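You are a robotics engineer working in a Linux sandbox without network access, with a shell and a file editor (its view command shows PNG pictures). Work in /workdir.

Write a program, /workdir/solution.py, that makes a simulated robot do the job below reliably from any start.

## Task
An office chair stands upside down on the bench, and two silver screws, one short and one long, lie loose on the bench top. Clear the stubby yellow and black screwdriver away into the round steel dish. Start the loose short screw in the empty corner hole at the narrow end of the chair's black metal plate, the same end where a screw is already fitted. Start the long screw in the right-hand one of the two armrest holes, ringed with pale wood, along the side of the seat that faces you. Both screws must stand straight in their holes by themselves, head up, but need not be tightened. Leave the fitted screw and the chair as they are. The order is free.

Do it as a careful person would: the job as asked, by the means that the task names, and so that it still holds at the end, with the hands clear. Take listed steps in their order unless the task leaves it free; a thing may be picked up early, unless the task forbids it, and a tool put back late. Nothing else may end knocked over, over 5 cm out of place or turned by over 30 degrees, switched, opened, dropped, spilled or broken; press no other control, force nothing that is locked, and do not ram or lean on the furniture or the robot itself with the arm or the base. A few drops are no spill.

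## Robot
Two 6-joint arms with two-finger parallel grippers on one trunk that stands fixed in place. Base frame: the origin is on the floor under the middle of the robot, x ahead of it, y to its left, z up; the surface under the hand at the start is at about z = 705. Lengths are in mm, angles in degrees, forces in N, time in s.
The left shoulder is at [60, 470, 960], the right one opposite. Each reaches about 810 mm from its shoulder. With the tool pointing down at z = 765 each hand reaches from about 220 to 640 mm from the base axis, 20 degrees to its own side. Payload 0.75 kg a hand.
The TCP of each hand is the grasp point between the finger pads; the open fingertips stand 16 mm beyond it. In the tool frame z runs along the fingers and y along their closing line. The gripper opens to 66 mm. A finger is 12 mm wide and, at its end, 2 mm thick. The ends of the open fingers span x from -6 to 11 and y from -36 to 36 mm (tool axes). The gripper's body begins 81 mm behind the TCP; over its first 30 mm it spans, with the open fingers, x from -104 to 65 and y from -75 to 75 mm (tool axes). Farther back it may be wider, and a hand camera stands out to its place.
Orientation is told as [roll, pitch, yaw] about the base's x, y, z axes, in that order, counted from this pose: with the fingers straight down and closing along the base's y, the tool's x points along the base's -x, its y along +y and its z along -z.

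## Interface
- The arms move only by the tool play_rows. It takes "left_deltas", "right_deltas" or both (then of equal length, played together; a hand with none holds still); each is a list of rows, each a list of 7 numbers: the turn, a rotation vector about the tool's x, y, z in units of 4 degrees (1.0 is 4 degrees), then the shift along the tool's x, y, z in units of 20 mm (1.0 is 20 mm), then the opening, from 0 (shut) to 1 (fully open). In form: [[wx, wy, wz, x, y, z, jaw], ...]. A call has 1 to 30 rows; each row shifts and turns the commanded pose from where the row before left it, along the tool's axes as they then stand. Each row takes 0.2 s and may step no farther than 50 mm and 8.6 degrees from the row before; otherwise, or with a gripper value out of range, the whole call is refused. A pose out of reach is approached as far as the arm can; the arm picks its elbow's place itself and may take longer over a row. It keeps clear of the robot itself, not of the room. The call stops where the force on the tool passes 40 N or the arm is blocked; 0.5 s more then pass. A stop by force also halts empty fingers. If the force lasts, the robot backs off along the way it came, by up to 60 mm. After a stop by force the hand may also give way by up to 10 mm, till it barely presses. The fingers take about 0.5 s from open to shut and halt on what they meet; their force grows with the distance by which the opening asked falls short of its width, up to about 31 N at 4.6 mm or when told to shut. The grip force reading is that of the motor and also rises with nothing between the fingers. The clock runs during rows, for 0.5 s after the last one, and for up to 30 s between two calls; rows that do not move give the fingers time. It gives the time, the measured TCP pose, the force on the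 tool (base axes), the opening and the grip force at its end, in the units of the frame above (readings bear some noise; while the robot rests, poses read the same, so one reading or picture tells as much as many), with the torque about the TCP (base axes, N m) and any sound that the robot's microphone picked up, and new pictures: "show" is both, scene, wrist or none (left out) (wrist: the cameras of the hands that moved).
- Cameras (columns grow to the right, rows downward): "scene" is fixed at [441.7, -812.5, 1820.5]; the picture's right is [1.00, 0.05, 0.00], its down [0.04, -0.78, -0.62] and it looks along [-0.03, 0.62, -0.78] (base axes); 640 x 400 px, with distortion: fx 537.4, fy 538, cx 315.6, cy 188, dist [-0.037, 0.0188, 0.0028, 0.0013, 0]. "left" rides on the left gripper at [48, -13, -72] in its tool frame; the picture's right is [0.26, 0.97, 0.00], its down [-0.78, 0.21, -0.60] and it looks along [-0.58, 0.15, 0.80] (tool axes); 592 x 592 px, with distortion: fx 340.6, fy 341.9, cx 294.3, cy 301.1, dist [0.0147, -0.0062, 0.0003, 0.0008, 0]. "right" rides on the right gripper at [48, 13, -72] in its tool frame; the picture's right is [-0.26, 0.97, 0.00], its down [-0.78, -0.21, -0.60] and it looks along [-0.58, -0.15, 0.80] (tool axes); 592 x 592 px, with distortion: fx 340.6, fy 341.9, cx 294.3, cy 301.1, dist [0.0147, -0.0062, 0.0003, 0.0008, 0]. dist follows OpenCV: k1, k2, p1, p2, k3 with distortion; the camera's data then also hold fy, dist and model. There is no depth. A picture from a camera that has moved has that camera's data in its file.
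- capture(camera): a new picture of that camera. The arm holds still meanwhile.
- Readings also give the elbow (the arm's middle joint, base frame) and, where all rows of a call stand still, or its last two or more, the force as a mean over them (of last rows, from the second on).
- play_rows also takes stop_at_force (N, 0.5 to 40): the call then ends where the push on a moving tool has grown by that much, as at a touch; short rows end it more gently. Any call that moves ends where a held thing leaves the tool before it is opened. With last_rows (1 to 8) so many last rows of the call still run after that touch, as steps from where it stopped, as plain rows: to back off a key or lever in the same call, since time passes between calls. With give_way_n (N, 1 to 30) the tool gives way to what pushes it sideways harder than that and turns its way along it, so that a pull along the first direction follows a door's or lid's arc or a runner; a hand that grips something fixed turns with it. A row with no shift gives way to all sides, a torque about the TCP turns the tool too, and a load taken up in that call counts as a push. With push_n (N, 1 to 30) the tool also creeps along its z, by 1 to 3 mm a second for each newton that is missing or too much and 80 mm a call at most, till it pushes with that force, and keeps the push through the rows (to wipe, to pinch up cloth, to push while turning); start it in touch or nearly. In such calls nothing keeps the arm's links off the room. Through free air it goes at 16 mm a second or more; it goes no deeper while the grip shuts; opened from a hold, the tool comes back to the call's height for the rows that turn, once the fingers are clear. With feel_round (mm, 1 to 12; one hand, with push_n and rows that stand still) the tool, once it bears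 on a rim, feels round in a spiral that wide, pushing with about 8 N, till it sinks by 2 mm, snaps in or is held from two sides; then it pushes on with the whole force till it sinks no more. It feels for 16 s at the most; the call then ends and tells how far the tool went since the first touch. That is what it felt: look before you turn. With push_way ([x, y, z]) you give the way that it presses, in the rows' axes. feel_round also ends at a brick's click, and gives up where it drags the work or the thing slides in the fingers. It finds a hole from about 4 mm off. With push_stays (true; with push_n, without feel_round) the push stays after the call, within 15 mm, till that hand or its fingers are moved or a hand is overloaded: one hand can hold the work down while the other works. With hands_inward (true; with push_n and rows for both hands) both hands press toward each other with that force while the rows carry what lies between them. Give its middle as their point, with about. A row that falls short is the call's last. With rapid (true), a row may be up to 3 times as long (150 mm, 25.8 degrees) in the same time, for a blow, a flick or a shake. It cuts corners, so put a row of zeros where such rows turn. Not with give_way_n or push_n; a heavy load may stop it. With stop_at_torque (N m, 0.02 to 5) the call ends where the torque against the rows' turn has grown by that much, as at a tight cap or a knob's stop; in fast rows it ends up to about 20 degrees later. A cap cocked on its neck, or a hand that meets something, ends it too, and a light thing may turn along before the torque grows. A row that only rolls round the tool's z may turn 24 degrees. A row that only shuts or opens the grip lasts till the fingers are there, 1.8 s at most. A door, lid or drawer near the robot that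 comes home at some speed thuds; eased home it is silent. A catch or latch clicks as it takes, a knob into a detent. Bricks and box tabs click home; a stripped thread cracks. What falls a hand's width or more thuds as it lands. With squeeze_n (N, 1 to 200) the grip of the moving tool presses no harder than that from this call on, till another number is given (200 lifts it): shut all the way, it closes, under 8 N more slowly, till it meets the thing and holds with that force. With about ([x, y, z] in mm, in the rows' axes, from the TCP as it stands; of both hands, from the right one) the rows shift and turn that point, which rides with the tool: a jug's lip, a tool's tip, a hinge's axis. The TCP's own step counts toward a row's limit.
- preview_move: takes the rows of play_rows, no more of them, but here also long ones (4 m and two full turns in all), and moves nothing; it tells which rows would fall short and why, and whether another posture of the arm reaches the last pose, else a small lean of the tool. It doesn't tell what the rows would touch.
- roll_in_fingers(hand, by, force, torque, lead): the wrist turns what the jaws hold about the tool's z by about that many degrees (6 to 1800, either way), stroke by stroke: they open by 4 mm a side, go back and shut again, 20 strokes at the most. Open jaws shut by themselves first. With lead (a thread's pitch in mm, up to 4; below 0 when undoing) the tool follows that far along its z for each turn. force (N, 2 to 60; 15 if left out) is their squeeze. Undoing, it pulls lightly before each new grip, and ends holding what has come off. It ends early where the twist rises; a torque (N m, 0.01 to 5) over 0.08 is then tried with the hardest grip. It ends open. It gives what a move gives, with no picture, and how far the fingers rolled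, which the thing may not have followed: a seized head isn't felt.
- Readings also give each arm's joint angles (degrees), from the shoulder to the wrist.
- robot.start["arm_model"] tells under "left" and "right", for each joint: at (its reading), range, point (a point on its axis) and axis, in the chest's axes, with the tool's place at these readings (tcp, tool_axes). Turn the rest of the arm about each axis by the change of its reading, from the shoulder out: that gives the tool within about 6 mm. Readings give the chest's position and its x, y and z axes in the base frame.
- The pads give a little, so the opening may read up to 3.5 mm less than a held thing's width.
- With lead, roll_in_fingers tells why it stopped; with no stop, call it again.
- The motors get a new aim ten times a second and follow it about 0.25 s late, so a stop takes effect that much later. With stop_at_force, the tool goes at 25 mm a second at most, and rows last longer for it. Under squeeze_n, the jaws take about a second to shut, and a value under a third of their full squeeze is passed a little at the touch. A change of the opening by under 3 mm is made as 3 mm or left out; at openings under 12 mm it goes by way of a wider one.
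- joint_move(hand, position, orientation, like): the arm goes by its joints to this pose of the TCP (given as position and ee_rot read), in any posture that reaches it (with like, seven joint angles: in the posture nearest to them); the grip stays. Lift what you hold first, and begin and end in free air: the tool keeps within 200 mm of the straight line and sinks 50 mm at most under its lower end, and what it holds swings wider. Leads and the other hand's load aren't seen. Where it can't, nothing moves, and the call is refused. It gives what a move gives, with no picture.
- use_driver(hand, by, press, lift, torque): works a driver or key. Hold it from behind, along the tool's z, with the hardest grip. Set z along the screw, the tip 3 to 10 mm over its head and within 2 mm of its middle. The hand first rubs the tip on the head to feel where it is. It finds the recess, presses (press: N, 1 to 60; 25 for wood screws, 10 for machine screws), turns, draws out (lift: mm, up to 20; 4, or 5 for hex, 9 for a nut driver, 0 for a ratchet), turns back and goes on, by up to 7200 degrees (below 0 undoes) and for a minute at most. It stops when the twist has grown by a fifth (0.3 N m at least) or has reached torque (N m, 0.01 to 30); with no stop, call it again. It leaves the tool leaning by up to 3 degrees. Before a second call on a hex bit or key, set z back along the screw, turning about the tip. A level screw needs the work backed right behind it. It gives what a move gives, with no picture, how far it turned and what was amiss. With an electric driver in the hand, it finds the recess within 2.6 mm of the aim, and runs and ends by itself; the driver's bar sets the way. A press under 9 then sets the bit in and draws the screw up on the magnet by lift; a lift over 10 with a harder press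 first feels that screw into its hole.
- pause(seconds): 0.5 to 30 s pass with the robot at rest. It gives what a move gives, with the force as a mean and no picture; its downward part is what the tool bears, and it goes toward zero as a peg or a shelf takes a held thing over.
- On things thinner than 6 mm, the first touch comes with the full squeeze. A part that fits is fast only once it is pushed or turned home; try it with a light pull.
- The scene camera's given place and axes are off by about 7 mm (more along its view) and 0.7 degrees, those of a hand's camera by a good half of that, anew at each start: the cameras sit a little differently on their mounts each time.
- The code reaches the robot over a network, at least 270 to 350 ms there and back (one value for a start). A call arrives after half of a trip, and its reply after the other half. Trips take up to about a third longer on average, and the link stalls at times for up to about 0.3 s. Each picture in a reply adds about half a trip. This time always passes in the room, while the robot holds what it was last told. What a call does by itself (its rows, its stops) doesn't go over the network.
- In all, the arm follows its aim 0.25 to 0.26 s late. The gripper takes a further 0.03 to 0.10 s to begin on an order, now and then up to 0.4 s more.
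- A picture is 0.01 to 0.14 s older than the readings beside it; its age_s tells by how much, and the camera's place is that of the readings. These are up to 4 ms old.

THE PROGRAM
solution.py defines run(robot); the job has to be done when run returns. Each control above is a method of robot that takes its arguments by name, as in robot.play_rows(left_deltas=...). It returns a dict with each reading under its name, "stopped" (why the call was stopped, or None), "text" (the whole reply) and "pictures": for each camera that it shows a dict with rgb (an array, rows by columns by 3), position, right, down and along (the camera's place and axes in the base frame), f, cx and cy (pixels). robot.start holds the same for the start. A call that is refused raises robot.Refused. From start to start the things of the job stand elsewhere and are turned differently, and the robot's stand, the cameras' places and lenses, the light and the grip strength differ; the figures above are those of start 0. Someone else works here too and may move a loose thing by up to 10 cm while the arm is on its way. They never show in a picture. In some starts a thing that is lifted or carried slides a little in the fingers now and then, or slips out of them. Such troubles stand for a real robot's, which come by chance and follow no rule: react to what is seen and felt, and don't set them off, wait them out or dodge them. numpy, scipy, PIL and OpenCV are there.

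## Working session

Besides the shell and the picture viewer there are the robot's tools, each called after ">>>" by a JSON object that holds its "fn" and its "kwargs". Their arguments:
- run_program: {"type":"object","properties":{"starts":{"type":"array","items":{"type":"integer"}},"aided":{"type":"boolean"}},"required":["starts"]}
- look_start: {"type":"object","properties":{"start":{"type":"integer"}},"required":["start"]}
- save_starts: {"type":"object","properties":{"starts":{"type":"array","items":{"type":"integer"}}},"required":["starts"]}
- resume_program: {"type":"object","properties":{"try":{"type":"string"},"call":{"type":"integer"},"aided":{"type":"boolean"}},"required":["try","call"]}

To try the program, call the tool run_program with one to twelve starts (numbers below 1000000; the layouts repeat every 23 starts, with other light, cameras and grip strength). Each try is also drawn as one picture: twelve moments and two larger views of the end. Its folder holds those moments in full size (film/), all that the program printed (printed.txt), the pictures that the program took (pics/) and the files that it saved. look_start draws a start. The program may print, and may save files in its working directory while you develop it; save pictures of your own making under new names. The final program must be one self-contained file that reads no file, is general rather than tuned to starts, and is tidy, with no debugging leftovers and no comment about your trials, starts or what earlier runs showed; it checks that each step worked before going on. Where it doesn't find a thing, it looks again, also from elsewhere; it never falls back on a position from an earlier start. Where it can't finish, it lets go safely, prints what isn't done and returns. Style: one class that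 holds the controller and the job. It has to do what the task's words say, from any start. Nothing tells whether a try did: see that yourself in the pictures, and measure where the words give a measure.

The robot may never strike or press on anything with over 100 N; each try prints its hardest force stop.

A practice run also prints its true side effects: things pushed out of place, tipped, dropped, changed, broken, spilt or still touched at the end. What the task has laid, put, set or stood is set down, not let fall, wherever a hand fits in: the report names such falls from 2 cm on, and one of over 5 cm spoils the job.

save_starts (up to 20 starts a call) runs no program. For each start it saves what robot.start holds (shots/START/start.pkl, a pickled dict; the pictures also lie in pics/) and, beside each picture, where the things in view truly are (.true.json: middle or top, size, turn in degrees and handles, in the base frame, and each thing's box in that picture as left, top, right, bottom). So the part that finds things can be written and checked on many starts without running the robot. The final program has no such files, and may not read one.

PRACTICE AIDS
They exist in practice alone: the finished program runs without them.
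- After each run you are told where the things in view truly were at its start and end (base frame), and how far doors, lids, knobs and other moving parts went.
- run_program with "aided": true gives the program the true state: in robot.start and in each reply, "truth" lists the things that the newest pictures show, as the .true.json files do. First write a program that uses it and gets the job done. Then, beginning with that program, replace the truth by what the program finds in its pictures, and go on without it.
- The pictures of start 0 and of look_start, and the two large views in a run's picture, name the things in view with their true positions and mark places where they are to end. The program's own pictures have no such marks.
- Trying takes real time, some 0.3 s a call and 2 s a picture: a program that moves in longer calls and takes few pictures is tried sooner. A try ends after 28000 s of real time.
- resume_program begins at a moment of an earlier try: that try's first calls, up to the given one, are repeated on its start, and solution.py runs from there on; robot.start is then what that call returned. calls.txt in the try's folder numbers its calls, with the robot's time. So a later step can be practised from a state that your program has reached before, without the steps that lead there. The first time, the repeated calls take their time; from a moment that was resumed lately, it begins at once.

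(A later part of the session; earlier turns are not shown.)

```bash
cd /workdir && ls && wc -l parts/*.py && cat parts/00_head.py parts/10_kin.py parts/20_motion.py
```

```text
__pycache__
core.py
crop.py
dev
dj.py
dv.py
ed.py
job.py
lib.py
m.png
m2.png
m_left.png
m_right.png
m_scene.png
mk.sh
mont.py
parts
parts_v1
pics
plot.py
runs
shots
solution.py
start0
t0.py
t1.py
t10.py
t11.py
t12.py
t13.py
t14.py
t15.py
t2.py
t3.py
t4.py
t5.py
t6.py
t7.py
t8.py
t9.py
tab.py
tr.py
  149 parts/00_head.py
   61 parts/10_kin.py
   90 parts/20_motion.py
  123 parts/30_plan.py
  120 parts/40_cam.py
  252 parts/50_find.py
  217 parts/60_steps.py
  156 parts/70_screws.py
 1168 total
"""Puts the stubby screwdriver into the dish and starts two screws in an upturned office chair.

Lengths are in mm and angles in degrees. A pose is a place and a matrix whose columns are the tool's axes.
"""
from itertools import product
from types import SimpleNamespace as Record

import cv2
import numpy as np
from scipy import ndimage
from scipy.optimize import least_squares
from scipy.spatial.transform import Rotation

HANDS = ('left', 'right')
OTHER = {'left': 'right', 'right': 'left'}
JOINTS = [0, 1, 3, 4, 5, 6]                  # the readings that belong to real joints
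UP = np.array([0., 0., 1.])
TOOL_DOWN = np.diag([-1., 1., -1.])          # the tool's axes at roll = pitch = yaw = 0
FULL_OPENING = 66.
SLAB_FRONT, SLAB_TOP = 165., 835.            # the plate that carries the robot's shoulders
BENCH_HEIGHT = 705.                          # as told; measured before anything is touched
HEADROOM = 45.                               # kept over the bench and the seat while travelling
RISE = 85.                                   # from how high a hand comes straight down on its work

# Balls that cover a hand, as x, y, z (tool axes) and radius.
HAND_BALLS = np.array([[0, 0, -150, 42], [0, 45, -97, 30], [0, -45, -97, 30], [30, 0, -97, 35], [-40, 0, -105, 35],
                       [-78, 0, -92, 36], [48, 0, -72, 22], [0, 28, -55, 24], [0, -28, -55, 24], [0, 0, -15, 18]], float)
# Corners of a finger, with y counted from its pad.
FINGER = np.array([[-6, 0, 16], [6, 0, 16], [-6, 2, 16], [6, 2, 16], [-10, 0, -60], [26, 0, -50], [27, 36, -50], [-10, 36, -60]])

# The chair's build, in its own axes: the origin is the foot of its column on the upturned face of the seat,
# x runs across the seat away from the robot and y toward the plate's narrow end.
SEAT_THICKNESS = 80.
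SEAT_MIDDLE, SEAT_HALF_SIDE = np.array([0, 25.]), np.array([250, 235.])
ARMREST_HOLES = np.array([[-190, -38, 0], [-172, 92, 0], [178, 88, 0], [190, -38, 0.]])    # the near right one first
PLATE_HOLE = np.array([-59, 107, 3.])
BLACK_SPOTS = np.array([[-20, -30, 0], [-15, 10, 0], [20, -60, 0], [-60, -90, 0], [-252, -90, 0], [-243, 20, 0.]])
CLOTH_SPOTS = np.array([[-90, 0, 0], [-130, 90, 0], [-150, -130, 0], [0, -155, 0], [-150, 25, 0.]])
# Rods that cover its housing, knob and column, and one leg of the star with its castor: both ends and a radius.
CHAIR_RODS = np.array([[0, -50, 10, 0, 45, 10, 42], [0, -64, 22, 0, -82, 90, 32], [0, 0, 0, 0, 0, 330, 30.]])
LEG_RODS = np.array([[0, 0, 305, 300, 0, 343, 12], [295, 0, 360, 295, 0, 392, 22.]])
LEG_BERTH = 18.                              # added to the legs' radii, as their place is known only roughly

SCREW_LENGTHS = {'short screw': 26., 'long screw': 34.}
HOLES = {'short screw': PLATE_HOLE, 'long screw': ARMREST_HOLES[0]}
PLATE_THICKNESS, SLOT_RADIUS, SLOT_STRETCH = 3., 4., 3.
BORE_RADIUS, NUT_RADIUS, BORE_DEPTH = 3.5, 5.3, 5.
SLANT = 34.                                  # a screw is taken with the fingers leaning this far toward its tip
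SHANK_RADIUS, HEAD_RADIUS, HEAD_HEIGHT = 3., 6.5, 4.
HANDLE_RADIUS, BELLY = 15.5, 20.             # the screwdriver's handle is thickest this far behind its middle
DISH_RADIUS, DISH_HEIGHT, FLOOR_RADIUS, DISH_FLOOR = 69., 26., 56.5, 5.

# Postures to look round from: the wrist's place, and the tool's azimuth, tilt and roll.
OUTLOOKS = [((140, 210, 1240), 50, 10), ((140, 210, 1240), 22, 12), ((140, 210, 1240), -5, 8), ((200, 210, 1120), 20, 10, -40),
            ((190, 210, 1020), 10, 35, -90), ((190, 210, 1020), 25, 40)]
MORE_OUTLOOKS = [((150, 300, 1240), 40, 12), ((150, 130, 1240), 5, 12), ((150, 130, 1240), 65, 12), ((180, 210, 1100), -15, 20)]


def unit(v):
    v = np.asarray(v, float)
    return v / np.linalg.norm(v, axis=-1, keepdims=True)


def length(v):
    return np.linalg.norm(v, axis=-1)


def wrap(angle):
    return (np.asarray(angle) + 180) % 360 - 180


def bearing(v):
    v = np.asarray(v)
    return np.degrees(np.arctan2(v[..., 1], v[..., 0]))


def rotation(vector):
    return Rotation.from_rotvec(vector, degrees=True).as_matrix()


def rotation_vector(matrix):
    return Rotation.from_matrix(matrix).as_rotvec(degrees=True)


def about_x(angle):
    return rotation(np.multiply.outer(angle, [1., 0., 0.]))


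def about_y(angle):
    return rotation(np.multiply.outer(angle, [0., 1., 0.]))


def about_z(angle):
    return rotation(np.multiply.outer(angle, UP))


def heading(angle):
    return about_z(angle)[..., 0]


def leaning(azimuth, tilt, roll=0.):
    """Tool axes for fingers that lean from straight down toward an azimuth; at roll 0 the camera trails."""
    return about_z(azimuth) @ about_y(180 - np.asarray(tilt)) @ about_z(roll)


def combinations(*choices):
    """One array per list of choices, together holding every combination."""
    return np.array(list(product(*choices)), float).T


def disc_mean(picture, outer, inner=0.):
    """The mean round every pixel over a disc or a ring; the radii are in pixels."""
    distance = np.hypot(*np.ogrid[-int(outer) - 1:int(outer) + 2, -int(outer) - 1:int(outer) + 2])
    weights = np.clip(outer + .5 - distance, 0, 1) * (np.clip(distance - inner + .5, 0, 1) if inner else 1)
    return cv2.filter2D(picture, -1, weights / weights.sum())


def peak(scores):
    return np.unravel_index(np.argmax(scores), scores.shape)


def sample(picture, spots):
    """A picture's values at (column, row) spots, blended between its pixels."""
    return ndimage.map_coordinates(picture, [spots[..., 1], spots[..., 0]], order=1, mode='nearest')


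class ChairJob:
    """The controller of both arms, and the job."""

    def __init__(self, robot):
        self.robot = robot
        self.random = np.random.default_rng(0)
        self.sift = cv2.SIFT_create(1200, contrastThreshold=.015)
        self.arms = {hand: self.build_arm(hand) for hand in HANDS}
        self.views, self.matches = [], []
        self.bench = BENCH_HEIGHT
        self.chair = None
        self.last_seen = {}                  # where the loose things were, by name
        self.holes = {}
        self.obstacles = []                  # upright cylinders to keep clear of: the middle of the top and a radius
        self.taken_from = None               # the pose in which the thing in the hand was picked up
        self.working = None                  # the one hand that isn't parked
        self.take_readings(robot.start)
        for hand, arm in self.arms.items():
            picture = robot.start['pictures'][hand]
            place, axes = self.pose(hand)
            arm.camera_place = (picture['position'] - place) @ axes
            arm.camera_axes = rotation(rotation_vector(axes.T @ np.c_[picture['right'], picture['down'], picture['along']]))

    # ------------------------------------------------------------------ kinematics

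    def build_arm(self, hand):
        start = self.robot.start
        model = start['arm_model'][hand]
        points = np.array(model['point'])
        upper = points[3] - points[1]
        azimuth = -np.sign(points[1, 1]) * model['at'][0]
        return Record(sign=-np.sign(points[1, 1]), shoulder=start['chest position'] + points[1],
                      upper=length(upper), fore=length(points[5] - points[3]), hand=length(model['tcp'] - points[5]),
                      bend=np.degrees(np.arctan2(upper @ heading(azimuth), upper[2])) - model['at'][1],
                      limits=np.array(model['range'])[JOINTS].T,
                      errors=np.zeros(12),            # of the six joint readings, the camera's place and its axes
                      lead=np.array([0, -.5, 0, 0, 0, 0]),     # by how much the command is ahead of the joints
                      jaw=1., joints=None)

    def chain(self, hand, joints):
        """Elbow, wrist, TCP and tool axes for one or many sets of joint angles."""
        arm, q = self.arms[hand], np.asarray(joints, float).T
        plane = about_z(arm.sign * q[0])
        elbow = arm.shoulder + (plane @ about_y(q[1] + arm.bend))[..., 2] * arm.upper
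        forearm = plane @ about_y(q[1] + q[2])
        wrist = elbow + forearm[..., 2] * arm.fore
        axes = forearm @ about_z(arm.sign * q[3]) @ about_y(q[4]) @ about_z(arm.sign * q[5])
        return elbow, wrist, wrist + axes[..., 2] * arm.hand, axes

    def joints_for(self, hand, place, axes):
        """Joint angles for one or many poses; a pose out of reach gives a stretched elbow."""
        arm = self.arms[hand]
        wrist = place - axes[..., 2] * arm.hand - arm.shoulder
        span, a, b = length(wrist), arm.upper, arm.fore
        elbow, rise, inner = np.degrees(np.arccos(np.clip(
            [(span ** 2 - a * a - b * b) / (2 * a * b), wrist[..., 2] / span, (span ** 2 + a * a - b * b) / (2 * a * span)],
            -1, 1)))
        rest = (about_z(bearing(wrist)) @ about_y(rise - inner + elbow)).swapaxes(-1, -2) @ axes
        return np.stack([arm.sign * bearing(wrist), rise - inner - arm.bend, elbow + arm.bend,
                         arm.sign * bearing(rest[..., 2]), np.degrees(np.arccos(np.clip(rest[..., 2, 2], -1, 1))),
                         arm.sign * bearing(rest[..., 2, :] * [-1, 1, 0])], axis=-1)

    def take_readings(self, reply):
        """Keeps a reply; the joint angles are refined by the pose, which is told more finely."""
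        self.reply = reply
        for hand, arm in self.arms.items():
            told = np.array(reply[hand + '_joint angles'])[JOINTS]
            axes = Rotation.from_euler('xyz', reply[hand + '_ee_rot'], degrees=True).as_matrix() @ TOOL_DOWN
            fine = self.joints_for(hand, np.array(reply[hand + '_position']), axes)
            arm.joints = fine if np.abs(fine - told).max() < .5 else told

    def joints(self, hand):
        return self.arms[hand].joints + self.arms[hand].errors[:6]

    def pose(self, hand):
        return self.chain(hand, self.joints(hand))[2:]

    def where(self, hand, point):
        place, axes = self.pose(hand)
        return place + axes @ point

    def width(self, hand):
        return self.reply[hand + '_width']

    # ------------------------------------------------------------------ moving

    def play(self, hand, rows, **options):
        """Plays rows of any number; tells whether all of them ran."""
        for first in range(0, len(rows), 30):
            self.take_readings(self.robot.play_rows(**{hand + '_deltas': rows[first:first + 30]}, **options))
            if self.reply['stopped']:
                self.arms[hand].lead = np.zeros(6)
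                return False
        return True

    def still_row(self, hand):
        return [0.] * 6 + [self.arms[hand].jaw]

    def slack(self, hand, joints):
        """How far the command has to be behind or ahead of each joint before friction and weight let it move."""
        reach = length((self.chain(hand, joints)[1] - self.arms[hand].shoulder)[:2])
        return np.array([-.15, -1.3 - reach / 700, -.5, -.1, -.3, -.1]), np.array([.15, .5, .4, .1, .2, .1])

    def follow(self, hand, path):
        """Moves through a list of joint angles, leading each joint by its slack; tells whether the arm arrived."""
        arm = self.arms[hand]
        begin = last = arm.joints
        lead = arm.lead
        place, axes = self.chain(hand, begin + lead)[2:]
        rows = []
        for joints in np.asarray(path) - arm.errors[:6]:
            behind, ahead = self.slack(hand, joints)
            lead = np.where(joints - last > .03, ahead, np.where(joints - last < -.03, behind, lead))
            next_place, next_axes = self.chain(hand, joints + lead)[2:]
            turn, shift = rotation_vector(axes.T @ next_axes), next_place - place
            count = int(max(length(shift) / 48, length(turn) / 8.4)) + 1
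            for part in range(count):
                along = shift @ axes @ rotation(turn * part / count)
                rows.append([*map(float, turn / count / 4), *map(float, along / count / 20), arm.jaw])
            last, place, axes = joints, next_place, next_axes
        if not self.play(hand, rows + [self.still_row(hand)]):
            return False
        left_over = np.clip(last + lead - arm.joints, *self.slack(hand, arm.joints))
        arm.lead = np.where(np.abs(arm.joints - begin) > .2, lead, left_over)
        return np.abs(arm.joints - last).max() < 4

    def line_to(self, hand, place, axes=None, step=20.):
        """Moves straight to a pose, by so many mm a row."""
        start, start_axes = self.pose(hand)
        turn = np.zeros(3) if axes is None else rotation_vector(start_axes.T @ axes)
        count = int(max(length(place - start) / step, length(turn) / 5)) + 1
        parts = np.arange(1, count + 1)[:, None] / count
        path = self.joints_for(hand, start + (place - start) * parts, start_axes @ rotation(turn * parts))
        return self.follow(hand, path)

    def shift(self, hand, offset):
        """Shifts the command a little, leaving the joints' slack as it is."""
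        arm = self.arms[hand]
        place, axes = self.chain(hand, arm.joints + arm.lead)[2:]
        along = offset @ self.pose(hand)[1]
        if not self.play(hand, [[0., 0., 0., *map(float, along / 20), arm.jaw]]):
            return False
        arm.lead = self.joints_for(hand, place + axes @ along, axes) - arm.joints
        return True

    def lift(self, hand, height):
        return self.line_to(hand, self.pose(hand)[0] + height * UP, step=12)

    def come_down(self, hand, place, axes, doubt, point=np.zeros(3)):
        """Lowers a point of the tool till the tool bears on something, which it should within the doubt of the place.

        Returns how far above the place the point has come to rest, or None if the arm was stopped.
        """
        if not self.line_to(hand, place + (doubt + 6) * UP - axes @ point, axes, step=10):
            return None
        heights = []
        for _ in range(40):
            error = place - self.where(hand, point)
            heights.append(-error[2])
            if len(heights) > 4 and heights[-5] - heights[-1] < .6:
                self.shift(hand, 2.5 * UP)
                break
            if heights[-1] < -doubt:
                break
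            if not self.shift(hand, np.r_[.7 * error[:2], -1]):
                return None
        return heights[-1]

    def set_jaws(self, hand, opening):
        """Opens or shuts the fingers and returns the opening at which they have come to rest."""
        self.arms[hand].jaw = float(opening / FULL_OPENING)
        self.play(hand, [self.still_row(hand)] * 4)
        return self.width(hand)
```

```bash
cd /workdir && cat parts/30_plan.py parts/40_cam.py
```

```text
    # ------------------------------------------------------------------ keeping clear

    def balls(self, hand, joints):
        """Middles and radii of balls that cover the arm, for one or many sets of joint angles."""
        arm, q = self.arms[hand], np.asarray(joints).T
        elbow, wrist, place, axes = self.chain(hand, joints)
        corner = arm.shoulder + (about_z(arm.sign * q[0]) @ about_y(q[1]))[..., 2] * 285
        middles = [arm.shoulder + (corner - arm.shoulder) * part for part in (.45, .6, .75, .88, 1)]
        middles += [elbow + (wrist - elbow) * part for part in np.linspace(0, 1, 8)]
        middles += [place + axes @ ball[:3] for ball in HAND_BALLS]
        return np.stack(middles, axis=-2), np.r_[[28] * 3, 36, 42, 50, 36, [28] * 3, [38] * 3, HAND_BALLS[:, 3]]

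    def fit(self, hand, joints):
        """Whether postures lie within the joints' ranges, with the elbow and the wrist not stretched out."""
        low, high = self.arms[hand].limits
        return ((joints > low + 4) & (joints < high - 4)).all(-1) & (np.abs(joints[..., 2] - 103) < 60) & (joints[..., 4] > 12)

    def clearance(self, hand, joints, headroom=0.):
        """The least distance from the arm to the room and to the robot, whose other arm is parked.

        The bench and the seat count as higher by the headroom, for what lies on them and what the hand holds.
        """
        points, radii = self.balls(hand, joints)
        x, z = points[..., 0], points[..., 2]
        others, other_radii = self.balls(OTHER[hand], self.parked(OTHER[hand]))
        gaps = [z - self.bench - headroom, np.hypot(np.maximum(x - SLAB_FRONT, 0), np.maximum(z - SLAB_TOP, 0)) - 5,
                length(points[..., :2]) - 45, (length(points[..., None, :] - others) - other_radii).min(-1) - 10,
                self.chair_distance(points, headroom)]
        gaps += [np.hypot(np.maximum(length(points[..., :2] - top[:2]) - radius, 0), np.maximum(z - top[2], 0))
                 for top, radius in self.obstacles]
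        return np.where(self.fit(hand, joints), (np.min(gaps, axis=0) - radii).min(-1), -100)

    def chair_distance(self, points, headroom=0.):
        """The distance to the chair; as long as it hasn't been found, to wherever it could be."""
        if self.chair is None:
            x, z = points[..., 0], points[..., 2] - self.bench
            return np.minimum(np.maximum(290 - x, 375 - z), np.minimum(430 - x, z - 130))
        local = (points - self.chair.place) @ self.chair.axes
        beside = length(np.maximum(np.abs(local[..., :2] - SEAT_MIDDLE) - SEAT_HALF_SIDE + 60, 0)) - 60
        above = local[..., 2] - headroom
        seat = np.where(beside < 0, above, np.hypot(beside, np.maximum(above, 0)))
        starts, runs = self.chair.rods[:, :3], self.chair.rods[:, 3:6] - self.chair.rods[:, :3]
        offsets = local[..., None, :] - starts
        parts = np.clip((offsets * runs).sum(-1) / (runs * runs).sum(-1), 0, 1)
        radii = self.chair.rods[:, 6] + self.chair.berth * (np.arange(len(runs)) >= len(CHAIR_RODS))
        return np.minimum(seat, (length(offsets - parts[..., None] * runs) - radii).min(-1))

    def way_is_free(self, hand, start, goal, margin):
        count = int(np.abs((goal - start) * [3, 3, 2.5, 1.2, 1.2, .8]).max() / 5) + 2
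        return self.clearance(hand, np.linspace(start, goal, count)[1:], HEADROOM).min() >= margin

    def route(self, hand, goal, margin):
        """Postures that lead to the goal by free straight moves of the joints, or None."""
        start = self.joints(hand)
        margin = min(margin, self.clearance(hand, np.array([start, goal]), HEADROOM).min() - 1)
        if self.way_is_free(hand, start, goal, margin):
            return [goal]
        between = start + (goal - start) * self.random.random((2000, 6))
        between[::2, 1:3] += (self.parked(hand)[1:3] - between[::2, 1:3]) * self.random.random((1000, 1))
        stops = self.random.normal(between, self.random.uniform(.1, 1.2, (2000, 1)) * [20, 25, 25, 40, 30, 40])
        stops = stops[self.clearance(hand, stops, HEADROOM) > margin + 3]
        from_start, to_goal = [], []
        for stop in stops[np.argsort(self.effort(stops - start) + self.effort(stops - goal))][:400]:
            leaves, arrives = self.way_is_free(hand, start, stop, margin), self.way_is_free(hand, stop, goal, margin)
            if leaves and arrives:
                return [stop, goal]
            from_start += [stop] * bool(leaves)
            to_goal += [stop] * bool(arrives)
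        for first, second in sorted(product(from_start[:30], to_goal[:30]), key=lambda two: self.effort(two[0] - two[1])):
            if self.way_is_free(hand, first, second, margin):
                return [first, second, goal]
        return None

    @staticmethod
    def effort(change):
        return length(change * [2, 2, 2, 1, 1, .6])

    def travel(self, hand, goal):
        """Moves to a posture round all that is in the way; tells whether the arm arrived."""
        if self.working == OTHER[hand] and not self.travel(self.working, self.parked(self.working)):
            return False
        self.working = hand
        stops = self.route(hand, goal, 20) or self.route(hand, goal, 10)
        if stops is None:
            return False
        path = [self.joints(hand)]
        for stop in stops:
            count = int(np.abs((stop - path[-1]) / [3, 3, 4, 6, 6, 7]).max()) + 2
            path += list(np.linspace(path[-1], stop, count)[1:]) + [stop]
        return self.follow(hand, path[1:])

    def drawn_back(self, hand, wrist, azimuth, tilt, roll=0.):
        """The posture with the wrist at a place on its own side; azimuth and roll count toward the other arm."""
        arm = self.arms[hand]
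        axes = leaning(arm.sign * azimuth, tilt, arm.sign * roll)
        return self.joints_for(hand, np.multiply(wrist, [1, -arm.sign, 1]) + axes[:, 2] * arm.hand, axes)

    def parked(self, hand):
        return self.drawn_back(hand, (110, 300, 1230), 75, 0)

    def rate(self, hand, places, axes, rise):
        """How awkward poses are to which the hand comes down by the rise: infinitely, if out of reach or too near something."""
        work, entry = self.joints_for(hand, places, axes), self.joints_for(hand, places + rise * UP, axes)
        fit = self.fit(hand, work) & self.fit(hand, entry) & (np.abs(work - entry).max(-1) < 70)
        room = np.zeros(len(work))
        if fit.any():
            room[fit] = np.minimum(self.clearance(hand, work[fit]) + 8, self.clearance(hand, entry[fit], HEADROOM))
        cost = np.maximum(65 - work[:, 2], 0) / 8 + np.maximum(30 - work[:, 4], 0) / 8 + np.maximum(30 - room, 0) / 6
        return np.where(room > 13, cost, np.inf)

    def choose(self, hand, places, axes, cost, rise=RISE):
        """The best of many poses that the hand can get to, with the posture from which it comes down; None if there is none."""
        best = Record(cost=np.inf)
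        for some in np.array_split(np.argsort(cost), len(cost) // 600 + 1):
            if cost[some[0]] >= best.cost:
                break
            total = cost[some] + self.rate(hand, places[some], axes[some], rise)
            if total.min() < best.cost:
                index = some[total.argmin()]
                best = Record(hand=hand, place=places[index], axes=axes[index], cost=total.min(),
                              entry=self.joints_for(hand, places[index] + rise * UP, axes[index]))
        return best if np.isfinite(best.cost) else None

    # ------------------------------------------------------------------ pictures and self-calibration

    def photograph(self, hand):
        self.play(hand, [self.still_row(hand)], show='wrist')
        return self.view_from(hand, self.reply['pictures'][hand])

    def view_from(self, hand, picture):
        lens = np.array([[picture['f'], 0, picture['cx']], [0, picture['fy'], picture['cy']], [0, 0, 1]])
        return Record(hand=hand, joints=self.arms[hand].joints, width=self.width(hand), rgb=picture['rgb'],
                      shade=np.log(cv2.GaussianBlur(np.float32(picture['rgb'][..., 0]), (0, 0), .6) + 25),
                      lens=lens, distortion=np.array(picture['dist'], float))

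    def camera(self, hand, joints, errors=None):
        """The place and axes of a hand's camera at these joint readings."""
        arm = self.arms[hand]
        errors = arm.errors if errors is None else errors
        place, axes = self.chain(hand, joints + errors[:6])[2:]
        return place + axes @ (arm.camera_place + errors[6:9]), axes @ rotation(errors[9:]) @ arm.camera_axes

    def pixels(self, view, points):
        """Where points of the room lie in a picture; far outside it if they are behind the camera."""
        place, axes = self.camera(view.hand, view.joints)
        local = (points - place) @ axes
        x, y = np.moveaxis(np.clip(local[..., :2] / np.maximum(local[..., 2:], 1e-3), -5, 5), -1, 0)
        k1, k2, p1, p2 = view.distortion[:4]
        square = np.minimum(x * x + y * y, 2)
        gain = 1 + k1 * square + k2 * square ** 2
        bent = np.stack([x * gain + 2 * p1 * x * y + p2 * (square + 2 * x * x),
                         y * gain + 2 * p2 * x * y + p1 * (square + 2 * y * y)], axis=-1)
        return bent * np.diag(view.lens)[:2] + view.lens[:2, 2]

    def free_sight(self, view, margin):
        """A mask of the pixels that the hand's own fingers don't hide."""
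        mask = np.ones(view.rgb.shape[:2], np.uint8)
        place, axes = self.chain(view.hand, view.joints + self.arms[view.hand].errors[:6])[2:]
        for side in (-1, 1):
            corners = (FINGER + [0, view.width / 2, 0]) * [1, side, 1]
            outline = cv2.convexHull(self.pixels(view, place + corners @ axes.T).astype(np.int32))
            cv2.fillPoly(mask, [outline], 0)
            cv2.polylines(mask, [outline], True, 0, 2 * margin + 1)
        return mask

    def from_above(self, view, middle, reach, grain):
        """A picture redrawn as a map of the level square round a point, and a mask of what it really shows."""
        points = self.grid(middle, reach, grain)
        spots = self.pixels(view, points).astype(np.float32)
        seen = cv2.remap(self.free_sight(view, 5), spots, None, cv2.INTER_NEAREST)
        return cv2.remap(view.rgb, spots, None, cv2.INTER_LINEAR, borderMode=cv2.BORDER_REPLICATE).astype(np.float32), seen > 0

    def mosaic(self, views, middle, reach, grain):
        """The points of a level square, and their colour as most pictures show it, with 1 for a middling grey."""
        points = self.grid(middle, reach, grain)
        layers = []
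        for view in views:
            picture, seen = self.from_above(view, middle, reach, grain)
            seen &= unit(self.camera(view.hand, view.joints)[0] - points)[..., 2] > .3
            grey = np.percentile(view.rgb[self.free_sight(view, 5) > 0], 30, axis=0) + 5
            layers.append(np.where(seen[..., None], (picture + 5) / np.float32(grey), np.inf))
        layers = np.sort(layers, axis=0)
        count = np.isfinite(layers).sum(0, keepdims=True)
        halves = [np.take_along_axis(layers, np.maximum(index, 0), 0)[0] for index in ((count - 1) // 2, count // 2)]
        return points, np.where(count[0] > 0, np.mean(halves, axis=0), 1)

    @staticmethod
    def grid(middle, reach, grain):
        steps = np.arange(-round(reach / grain), round(reach / grain) + 1) * grain
        return middle + np.stack(np.broadcast_arrays(steps[:, None], steps, 0), axis=-1)

    def remember(self, view):
        """Adds a picture to those that calibrate the arms, with the spots that it shares with earlier ones."""
        grey = cv2.GaussianBlur(cv2.cvtColor(view.rgb, cv2.COLOR_RGB2GRAY), (0, 0), .8)
        spots, looks = self.sift.detectAndCompute(cv2.createCLAHE(3, (4, 4)).apply(grey), self.free_sight(view, 25))
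        if len(spots) < 20:
            return view
        flat = cv2.undistortPoints(np.array([[spot.pt] for spot in spots]), view.lens, view.distortion)[:, 0]
        view.rays = np.c_[flat, np.ones(len(flat))]
        view.looks = np.sqrt(looks / looks.sum(1, keepdims=True))
        for index, earlier in enumerate(self.views):
            likeness = view.looks @ earlier.looks.T
            here, there = np.arange(len(likeness)), likeness.argmax(1)
            second, best = np.partition(likeness, -2)[:, -2:].T
            good = (likeness.argmax(0)[there] == here) & (1 - best < .64 * (1 - second))
            good &= length(view.rays - earlier.rays[there]) > .01
            if good.sum() >= 12:
                one, two = view.rays[good], earlier.rays[there[good]]
                agree = cv2.findEssentialMat(one[:, :2], two[:, :2], np.eye(3), cv2.RANSAC, .999, .004)[1]
                if agree is not None and agree.sum() >= 10:
                    kept = self.random.permutation(np.flatnonzero(agree))[:60]
                    self.matches += [(len(self.views), index, *one[k], *two[k]) for k in kept]
        self.views.append(view)
        return view

    def match_rays(self, errors):
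        """Origins and directions of the two rays of every shared spot, for these errors of both arms."""
        places, axes = np.zeros((len(self.views), 3)), np.zeros((len(self.views), 3, 3))
        for hand, arm_errors in zip(HANDS, errors.reshape(2, 12)):
            own = [index for index, view in enumerate(self.views) if view.hand == hand]
            places[own], axes[own] = self.camera(hand, np.array([self.views[k].joints for k in own]), arm_errors)
        table = self.match_table
        return [(places[index], unit(np.einsum('nij,nj->ni', axes[index], rays)))
                for index, rays in ((table[:, 0].astype(int), table[:, 2:5]), (table[:, 1].astype(int), table[:, 5:]))]

    def calibrate(self):
        """Finds the errors of the joint readings and camera mounts that make the rays to each shared spot meet."""
        self.match_table = np.array(self.matches)
        expected = np.tile([.7, .7, .7, 1.5, 2.5, 1.5, 5, 5, 5, .4, .4, .4], 2)

        def misses(errors, tolerance):
            (place, one), (other_place, two) = self.match_rays(errors)
            base = unit(other_place - place)
            normal = np.cross(base, one)
            miss = 340 * (normal * two).sum(1) / np.hypot(length(normal), length(np.cross(base, two)) + 1e-3)
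            return np.r_[np.sign(miss) * np.sqrt(np.log1p((miss / tolerance) ** 2)), errors / expected]

        errors = np.concatenate([arm.errors for arm in self.arms.values()])
        for tolerance in (1,) if errors.any() else (20, 4, 1):
            errors = least_squares(misses, errors, x_scale=expected, args=(tolerance,), ftol=1e-5, max_nfev=25).x
        for arm, arm_errors in zip(self.arms.values(), errors.reshape(2, 12)):
            arm.errors = arm_errors
```

```bash
cd /workdir && cat parts/50_find.py
```

```text
    # ------------------------------------------------------------------ finding things

    @staticmethod
    def lay_pattern(points, cues, turns):
        """Where and how turned a pattern scores highest; a cue is a map, spots of the pattern and their weights."""
        grain = points[1, 0, 0] - points[0, 0, 0]
        best = Record(score=-np.inf)
        for turn in turns:
            score = sum(weight * np.roll(cue, -np.round(about_z(turn)[:2, :2] @ spot[:2] / grain).astype(int), (0, 1))
                        for cue, spots, weights in cues for spot, weight in zip(spots, weights))
            if score.max() > best.score:
                best = Record(score=score.max(), heading=turn, axes=about_z(turn), place=points[peak(score)])
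        return best

    def find_chair(self):
        """Lays the pattern of pale armrest holes, black parts and grey cloth on a map of the seat's level."""
        points, colour = self.mosaic(self.views, np.array([620, 0, self.bench + SEAT_THICKNESS]), 600, 3.)
        pale, shade = np.log(colour.min(2)), disc_mean(np.log(colour.mean(2)), 3)
        wood = np.clip(disc_mean(pale, 3) - np.maximum(disc_mean(pale, 13, 8), -.3), 0, .6)
        chair = self.lay_pattern(points, [(wood, ARMREST_HOLES, [1.5, 2, .7, .4]),
                                          (np.clip(-shade, -.3, .5), BLACK_SPOTS, [.5] * 6),
                                          (.2 - np.clip(np.abs(shade - .1), .2, .8), CLOTH_SPOTS, [.7] * 5)], range(-70, 71))
        chair.rods = np.vstack([CHAIR_RODS] + [self.leg(turn) for turn in range(0, 360, 12)])
        chair.berth = LEG_BERTH
        return chair if chair.score > 2 else None

    @staticmethod
    def leg(turn):
        return np.c_[LEG_RODS[:, :3] @ about_z(turn).T, LEG_RODS[:, 3:6] @ about_z(turn).T, LEG_RODS[:, 6]]

    def find_legs(self):
        """Turns the five legs until they lie on the dark bars that the pictures show above the seat."""
        turns = np.arange(360)
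        axis = LEG_RODS[0, :3] + np.linspace(.4, .95, 12)[:, None] * (LEG_RODS[0, 3:6] - LEG_RODS[0, :3])
        points = self.chair.place + axis @ (self.chair.axes @ about_z(turns)).swapaxes(1, 2)
        total, count = np.zeros(360), np.zeros(360)
        for view in self.views:
            sight = points - self.camera(view.hand, view.joints)[0]
            across = 34 * unit(np.cross(sight, points[:, -1:] - points[:, :1]))
            spots = self.pixels(view, np.array([points, points + across, points - across]))
            seen = (sample(np.pad(self.free_sight(view, 8)[1:-1, 1:-1], 1), spots) > 0).all(0)
            on, above, below = sample(view.shade, spots)
            total += (seen * np.clip(np.minimum(above, below) - on, -.3, 1)).sum(1)
            count += seen.sum(1)
        scores = total.reshape(5, 72).sum(0) / (count.reshape(5, 72).sum(0) + 20)
        scores = ndimage.gaussian_filter1d(scores, 2, mode='wrap')
        return scores.argmax(), scores.max()

    def find_dish(self, views):
        """The dish: the round edges of its bright rim and floor, each looked for at its own height."""
        distances = self.grid(np.zeros(3), DISH_RADIUS + 10, 2.)[..., :2]
        outward, distances = unit(distances + 1e-6), length(distances)
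        scores = []
        for height, edges in (DISH_HEIGHT, ((DISH_RADIUS - 7, 1), (DISH_RADIUS - 1, -1))), (DISH_FLOOR, ((FLOOR_RADIUS, -1),)):
            points, colour = self.mosaic(views, np.array([380, 0, self.bench + height]), 480, 2.)
            slopes = np.stack(np.gradient(np.log(colour.mean(2))), axis=-1)
            slopes *= (ndimage.minimum_filter((colour != 1).any(2), 3) / (length(slopes) + .06))[..., None]
            ring = sum(sign * np.exp(-((distances - radius) / 3) ** 2) for radius, sign in edges)
            scores.append(sum(cv2.filter2D(slopes[..., k], -1, ring * outward[..., k]) for k in (0, 1)) / np.abs(ring).sum())
        score = np.sqrt(np.prod(np.maximum(scores, 0), axis=0)) * (self.chair_distance(points) > DISH_RADIUS / 2)
        return [Record(name='dish', place=points[peak(score)] - DISH_FLOOR * UP, score=score.max())] * int(score.max() > .15)

    def find_driver(self, views, near, reach):
        """The stubby screwdriver on a level top: a yellow belly between black collars and yellow rings, then bright steel."""
        points, colour = self.mosaic(views, near + 1.3 * HANDLE_RADIUS * UP, reach + 70, 1.5)
        red, green, blue = np.moveaxis(np.log(np.float32(colour)), 2, 0)
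        yellow = np.clip(5 * (np.minimum(red, green) - blue - np.abs(red - green) / 2 - .3), 0, 1)
        yellow[~self.lies_at(points, near[2], 20)] = 0
        steel = np.clip(disc_mean(blue, 2) - disc_mean(blue, 8, 5), 0, .5) * (disc_mean(yellow, 25) > .01)
        belly = [(-5, -7), (-5, 7), (4, -7), (4, 7), (12, -4), (12, 4)]
        rings = [(-27.5, -8), (-27.5, 0), (-27.5, 8), (30, -4), (30, 4)]
        plain = [(-19, -8), (-19, 0), (-19, 8), (0, -23), (0, 23), (20, -18), (20, 18), (42, 0), (42, -14), (42, 14), (-42, 0)]
        driver = self.lay_pattern(points, [(np.minimum(disc_mean(yellow, 3.5), .5), belly, [1] * 6),
                                           (np.minimum(disc_mean(yellow, 2), .15), rings, [2] * 5),
                                           (disc_mean(yellow, 1.5), plain, [-1] * 11),
                                           (steel, [(38, 0), (47, 0)], [.7, .7])], range(0, 360, 4))
        driver.place = np.r_[driver.place[:2], near[2]]
        return [Record(name='screwdriver', place=driver.place, heading=driver.heading, score=driver.score,
                       grip=driver.place + HANDLE_RADIUS * UP, bank=24., opening=54., width=31.)] * int(driver.score > 3)

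    def climb(self, score, start, spread, rounds=7, count=500):
        """The numbers near a first guess that score highest, found by narrowing down on the best of random ones."""
        mean, scatter = np.array(start, float), np.diag(np.square(spread))
        for _ in range(rounds):
            guesses = self.random.multivariate_normal(mean, scatter, count)
            best = guesses[np.argsort(-score(guesses))[:count // 16]]
            mean, scatter = best.mean(0), np.cov(best.T) + scatter / 12
        return mean

    def outline_match(self, view, tips, axes, parts, blur):
        """How clearly a picture shows the outline of screws with these tips and axes.

        The parts are runs of outline points, each told by its distance from the tip, radius and angle round the
        axis. A point counts by the step in brightness across it, looked for at least blur mm to either side.
        """
        sight = tips + 12 * axes - self.camera(view.hand, view.joints)[0]
        step = max(blur, 1.2 * length(sight).mean() / view.lens[0, 0])
        sight = unit(sight)
        across = unit(np.cross(axes, sight))
        upward = np.cross(sight, across)
        backward = np.cross(across, axes) * np.sign((axes * sight).sum(-1, keepdims=True))
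        tips, axes, across, upward, backward = (v[:, None, None] for v in (tips, axes, across, upward, backward))
        along, radius, angle = np.moveaxis(parts[..., None], -2, 0)
        cosine, sine = np.cos(np.radians(angle)), np.sin(np.radians(angle))
        edge = tips + along * axes + radius * (cosine * across + sine * backward)
        spots, outer = self.pixels(view, np.array([edge, edge + step * (cosine * across - sine * upward)]))
        inside, outside, beyond = (sample(view.shade, spots + (outer - spots) * k) for k in (-1, 1, 2.5))
        steps = np.maximum(inside - outside, .7 * (outside - inside)) - .7 * np.abs(outside - beyond)
        return np.exp(np.log(np.clip(steps.mean(-1), -.02, .7) + .06).mean(-1)) - .06

    @staticmethod
    def outline(size, shank, tip=True, head=True):
        """The parts of a screw's outline that can be seen: a stretch of the shank, and perhaps the two ends."""
        run = np.linspace(0, 1, 7)
        low, high = shank
        parts = [(low + (high - low) * (half + run) / 2, SHANK_RADIUS, side) for half in (0, 1) for side in (0, 180)]
        if tip:
            parts += [(0, SHANK_RADIUS - .4, first + 50 * run) for first in (40, 90)]
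        if head:
            parts += [(size - 3, HEAD_RADIUS - .2, side + 90 * (run - .5)) for side in (0, 180)]
            parts += [(size - 1.3, HEAD_RADIUS - 1.2, -50 - 80 * run)]
        return np.array([np.stack(np.broadcast_arrays(*part, run)[:3], axis=-1) for part in parts])

    @staticmethod
    def lying(guesses, size):
        """Tips and axes of screws that lie on a level top, given the point under their middle and their heading."""
        slope = (HEAD_RADIUS - SHANK_RADIUS) / (size - 3)
        axes = unit(slope * UP - heading(guesses[..., 3]))
        return guesses[..., :3] + (SHANK_RADIUS + slope * size / 2) * UP - axes * size / 2, axes

    def lying_screw(self, name, place, direction, score=0.):
        size = SCREW_LENGTHS[name]
        tip, axis = self.lying(np.r_[place, direction], size)
        return Record(name=name, place=place, heading=direction, score=score, tip=tip, axis=axis,
                      grip=tip + axis * (size - HEAD_HEIGHT / 2), bank=12., opening=30., width=11.3)

    def fit_lying_screw(self, name, views, near):
        """How a screw best fits the pictures round a point of a level top."""
        size = SCREW_LENGTHS[name]
        parts, beyond = self.outline(size, (1.5, size - 7)), self.outline(size, (-8, -1.5), tip=False, head=False)

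        def score(guesses, blur, parts=parts):
            return np.mean([self.outline_match(view, *self.lying(guesses, size), parts, blur) for view in views], axis=0)

        rise = 1.5 if len(views) > 1 else .001
        rough = np.column_stack([near + self.random.normal(0, [2.5, 2.5, rise], (3000, 3)), self.random.uniform(-180, 180, 3000)])
        first = rough[score(rough, 1.5).argmax()]
        fits = [self.climb(lambda guesses: score(guesses, 1.), first + [0, 0, 0, turn], [2, 2, rise, 8], 4, 300) for turn in (0, 180)]
        fits = np.array([self.climb(lambda guesses: score(guesses, 0), fit, [.6, .6, rise / 2, 2], 4, 200) for fit in fits])
        scores = score(fits, 0) - score(fits, 0, beyond) / 2
        return self.lying_screw(name, fits[scores.argmax(), :3], fits[scores.argmax(), 3], scores.max())

    def fit_upright_screw(self, name, view, tip, axis, sunk=0.):
        """A screw that is held or stands in a hole, shifted and tilted across the line of sight till it fits a picture."""
        size = SCREW_LENGTHS[name]
        parts = self.outline(size, (sunk + 1.5, size - 7), tip=not sunk)
        middle = tip + axis * size / 2
        across = unit(np.cross(axis, middle - self.camera(view.hand, view.joints)[0]))

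        def moved(guesses):
            axes = unit(axis + np.tan(np.radians(guesses[..., 2:])) * across)
            return middle + guesses[..., :2] @ [across, axis] - axes * size / 2, axes

        rough = self.climb(lambda guesses: self.outline_match(view, *moved(guesses), parts, .8), np.zeros(3), [2, 2.5, 8], 4, 1000)
        fit = self.climb(lambda guesses: self.outline_match(view, *moved(guesses), parts, 0), rough, [.5, .7, 2], 5, 300)
        return Record(tip=moved(fit)[0], axis=moved(fit)[1], across=across, aside=fit[0], raised=fit[1], lean=fit[2],
                      score=self.outline_match(view, *moved(fit[None]), parts, 0)[0])

    def sees(self, view, point, room=20.):
        spots = self.pixels(view, point + room * np.array([[1, 0, 0], [-1, 0, 0], [0, 1, 0], [0, -1, 0], [0, 0, 0]]))
        return sample(np.pad(self.free_sight(view, 3)[1:-1, 1:-1], 1), spots).all()

    def find_screws(self, views, near, reach):
        """The screws that lie on a level top."""
        points, colour = self.mosaic(views, near + 4 * UP, reach + 35, 1.5)
        shade = np.log(colour.mean(2))
        detail = np.abs(cv2.GaussianBlur(shade, (0, 0), .7) - cv2.GaussianBlur(shade, (0, 0), 3))
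        glint = disc_mean(detail, 9) / (disc_mean(detail, 22, 14) + .015)
        glint[~self.lies_at(points, near[2], 8) | (points[..., 0] < SLAB_FRONT + 10) | (length(points - near) > 1.4 * reach)] = 0
        glint[length(points - self.last_seen['dish']) < DISH_RADIUS + 15] = 0
        screws = []
        for _ in range(2 + int(reach // 80)):
            if glint.max() <= 0:
                break
            spot = points[peak(glint)]
            glint[length(points - spot) < 25] = 0
            close = sorted((view for view in views if self.sees(view, spot)),
                           key=lambda view: length(self.camera(view.hand, view.joints)[0] - spot))[:4]
            if close:
                fits = [self.fit_lying_screw(name, close, spot - 4 * UP) for name in SCREW_LENGTHS]
                screws.append(max(fits, key=lambda fit: fit.score))
        return [screw for screw in screws if screw.score > .12]

    def lies_at(self, points, level, margin):
        """Whether the top under these points is the one at this level: the seat, or else the bench."""
        return (self.chair_distance(points * [1, 1, 0] + (self.bench + 10) * UP) < margin) == (level > self.bench + SEAT_THICKNESS / 2)

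    def find(self, name, views, near, reach):
        """What looks like the named thing in these pictures, on the bench or the seat round a point, the clearest first."""
        if name == 'dish':
            return self.find_dish(views)
        finder = self.find_driver if name == 'screwdriver' else self.find_screws
        for level in sorted((self.bench, self.bench + SEAT_THICKNESS), key=lambda level: abs(level - near[2])):
            found = [thing for thing in finder(views, np.r_[near[:2], level], reach) if thing.name == name]
            if found:
                return sorted(found, key=lambda thing: -thing.score)
        return []

    def hole_regions(self, name, spots, drift):
        """What is seen round a hole's mouth, as masks: first all that is looked at, then the dark wall, then the rest.

        The drift is how far the line of sight moves along the level for every mm that it sinks.
        """
        if name == 'long screw':
            bore = length(spots) < BORE_RADIUS
            floor = bore & (length(spots + BORE_DEPTH * drift) < BORE_RADIUS)
            return length(spots) < NUT_RADIUS + 2.5, bore & ~floor, floor, length(spots) < NUT_RADIUS
        under = spots + PLATE_THICKNESS * drift
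        top, bottom = (length(np.maximum(np.abs(u @ self.chair.axes[:2, :2]) - [0, SLOT_STRETCH], 0)) - SLOT_RADIUS for u in (spots, under))
        inside = (top < 0) & (bottom < 0)
        return (top < 3, (top < -.4) & ~inside, np.abs(top) < .4, inside, inside & (length(under) < NUT_RADIUS),
                inside & (length(under) < BORE_RADIUS))

    def find_hole(self, name, view, near, reach, grain=.2):
        """The line of sight to a screw's hole, or None: where the hole's regions best account for the picture's shades."""
        eye = self.camera(view.hand, view.joints)[0]
        spots = self.grid(np.zeros(3), 11, grain)[..., :2]
        window, *regions = self.hole_regions(name, spots, (near - eye)[:2] / (eye - near)[2])
        blur = np.exp(-.8 * length(spots @ (self.pixels(view, near + np.eye(3)[:2]) - self.pixels(view, near))) ** 2)
        layers = [np.ones(window.shape), spots[..., 0], spots[..., 1]]
        layers += [cv2.filter2D(np.float64(region), -1, blur / blur.sum()) for region in regions if region.sum() > 20]
        basis, mixing = np.linalg.qr(np.array(layers)[:, window].T)
        kernels = np.zeros((len(layers), *window.shape))
        kernels[:, window] = basis.T
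        picture, seen = self.from_above(view, near, reach + 11, grain)
        picture = np.log(np.float64(picture) + 25)
        shares = np.array([cv2.filter2D(picture, -1, kernel) for kernel in kernels])
        total = cv2.filter2D((picture ** 2).sum(-1), -1, np.float64(window)) - (shares[:3] ** 2).sum((0, -1))
        score = (shares[3:] ** 2).sum((0, -1)) / (total + .005 * window.sum())
        wall = np.tensordot(np.linalg.pinv(mixing)[3], shares.sum(-1), 1)
        points = self.grid(near, reach + 11, grain)
        score *= (wall < 0) & (length(points - near) < reach) & ndimage.minimum_filter(seen, int(14 / grain))
        return Record(eye=eye, way=unit(points[peak(score)] - eye), place=points[peak(score)], score=score.max()) if score.max() > .5 else None

    @staticmethod
    def crossing(sights):
        """The point nearest to some lines of sight, and by how much the worst of them misses it."""
        across = np.array([np.eye(3) - np.outer(sight.way, sight.way) for sight in sights])
        eyes = np.array([sight.eye for sight in sights])
        point = np.linalg.lstsq(across.sum(0), np.einsum('nij,nj->i', across, eyes))[0]
        return point, length(np.einsum('nij,nj->ni', across, point - eyes)).max()
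```

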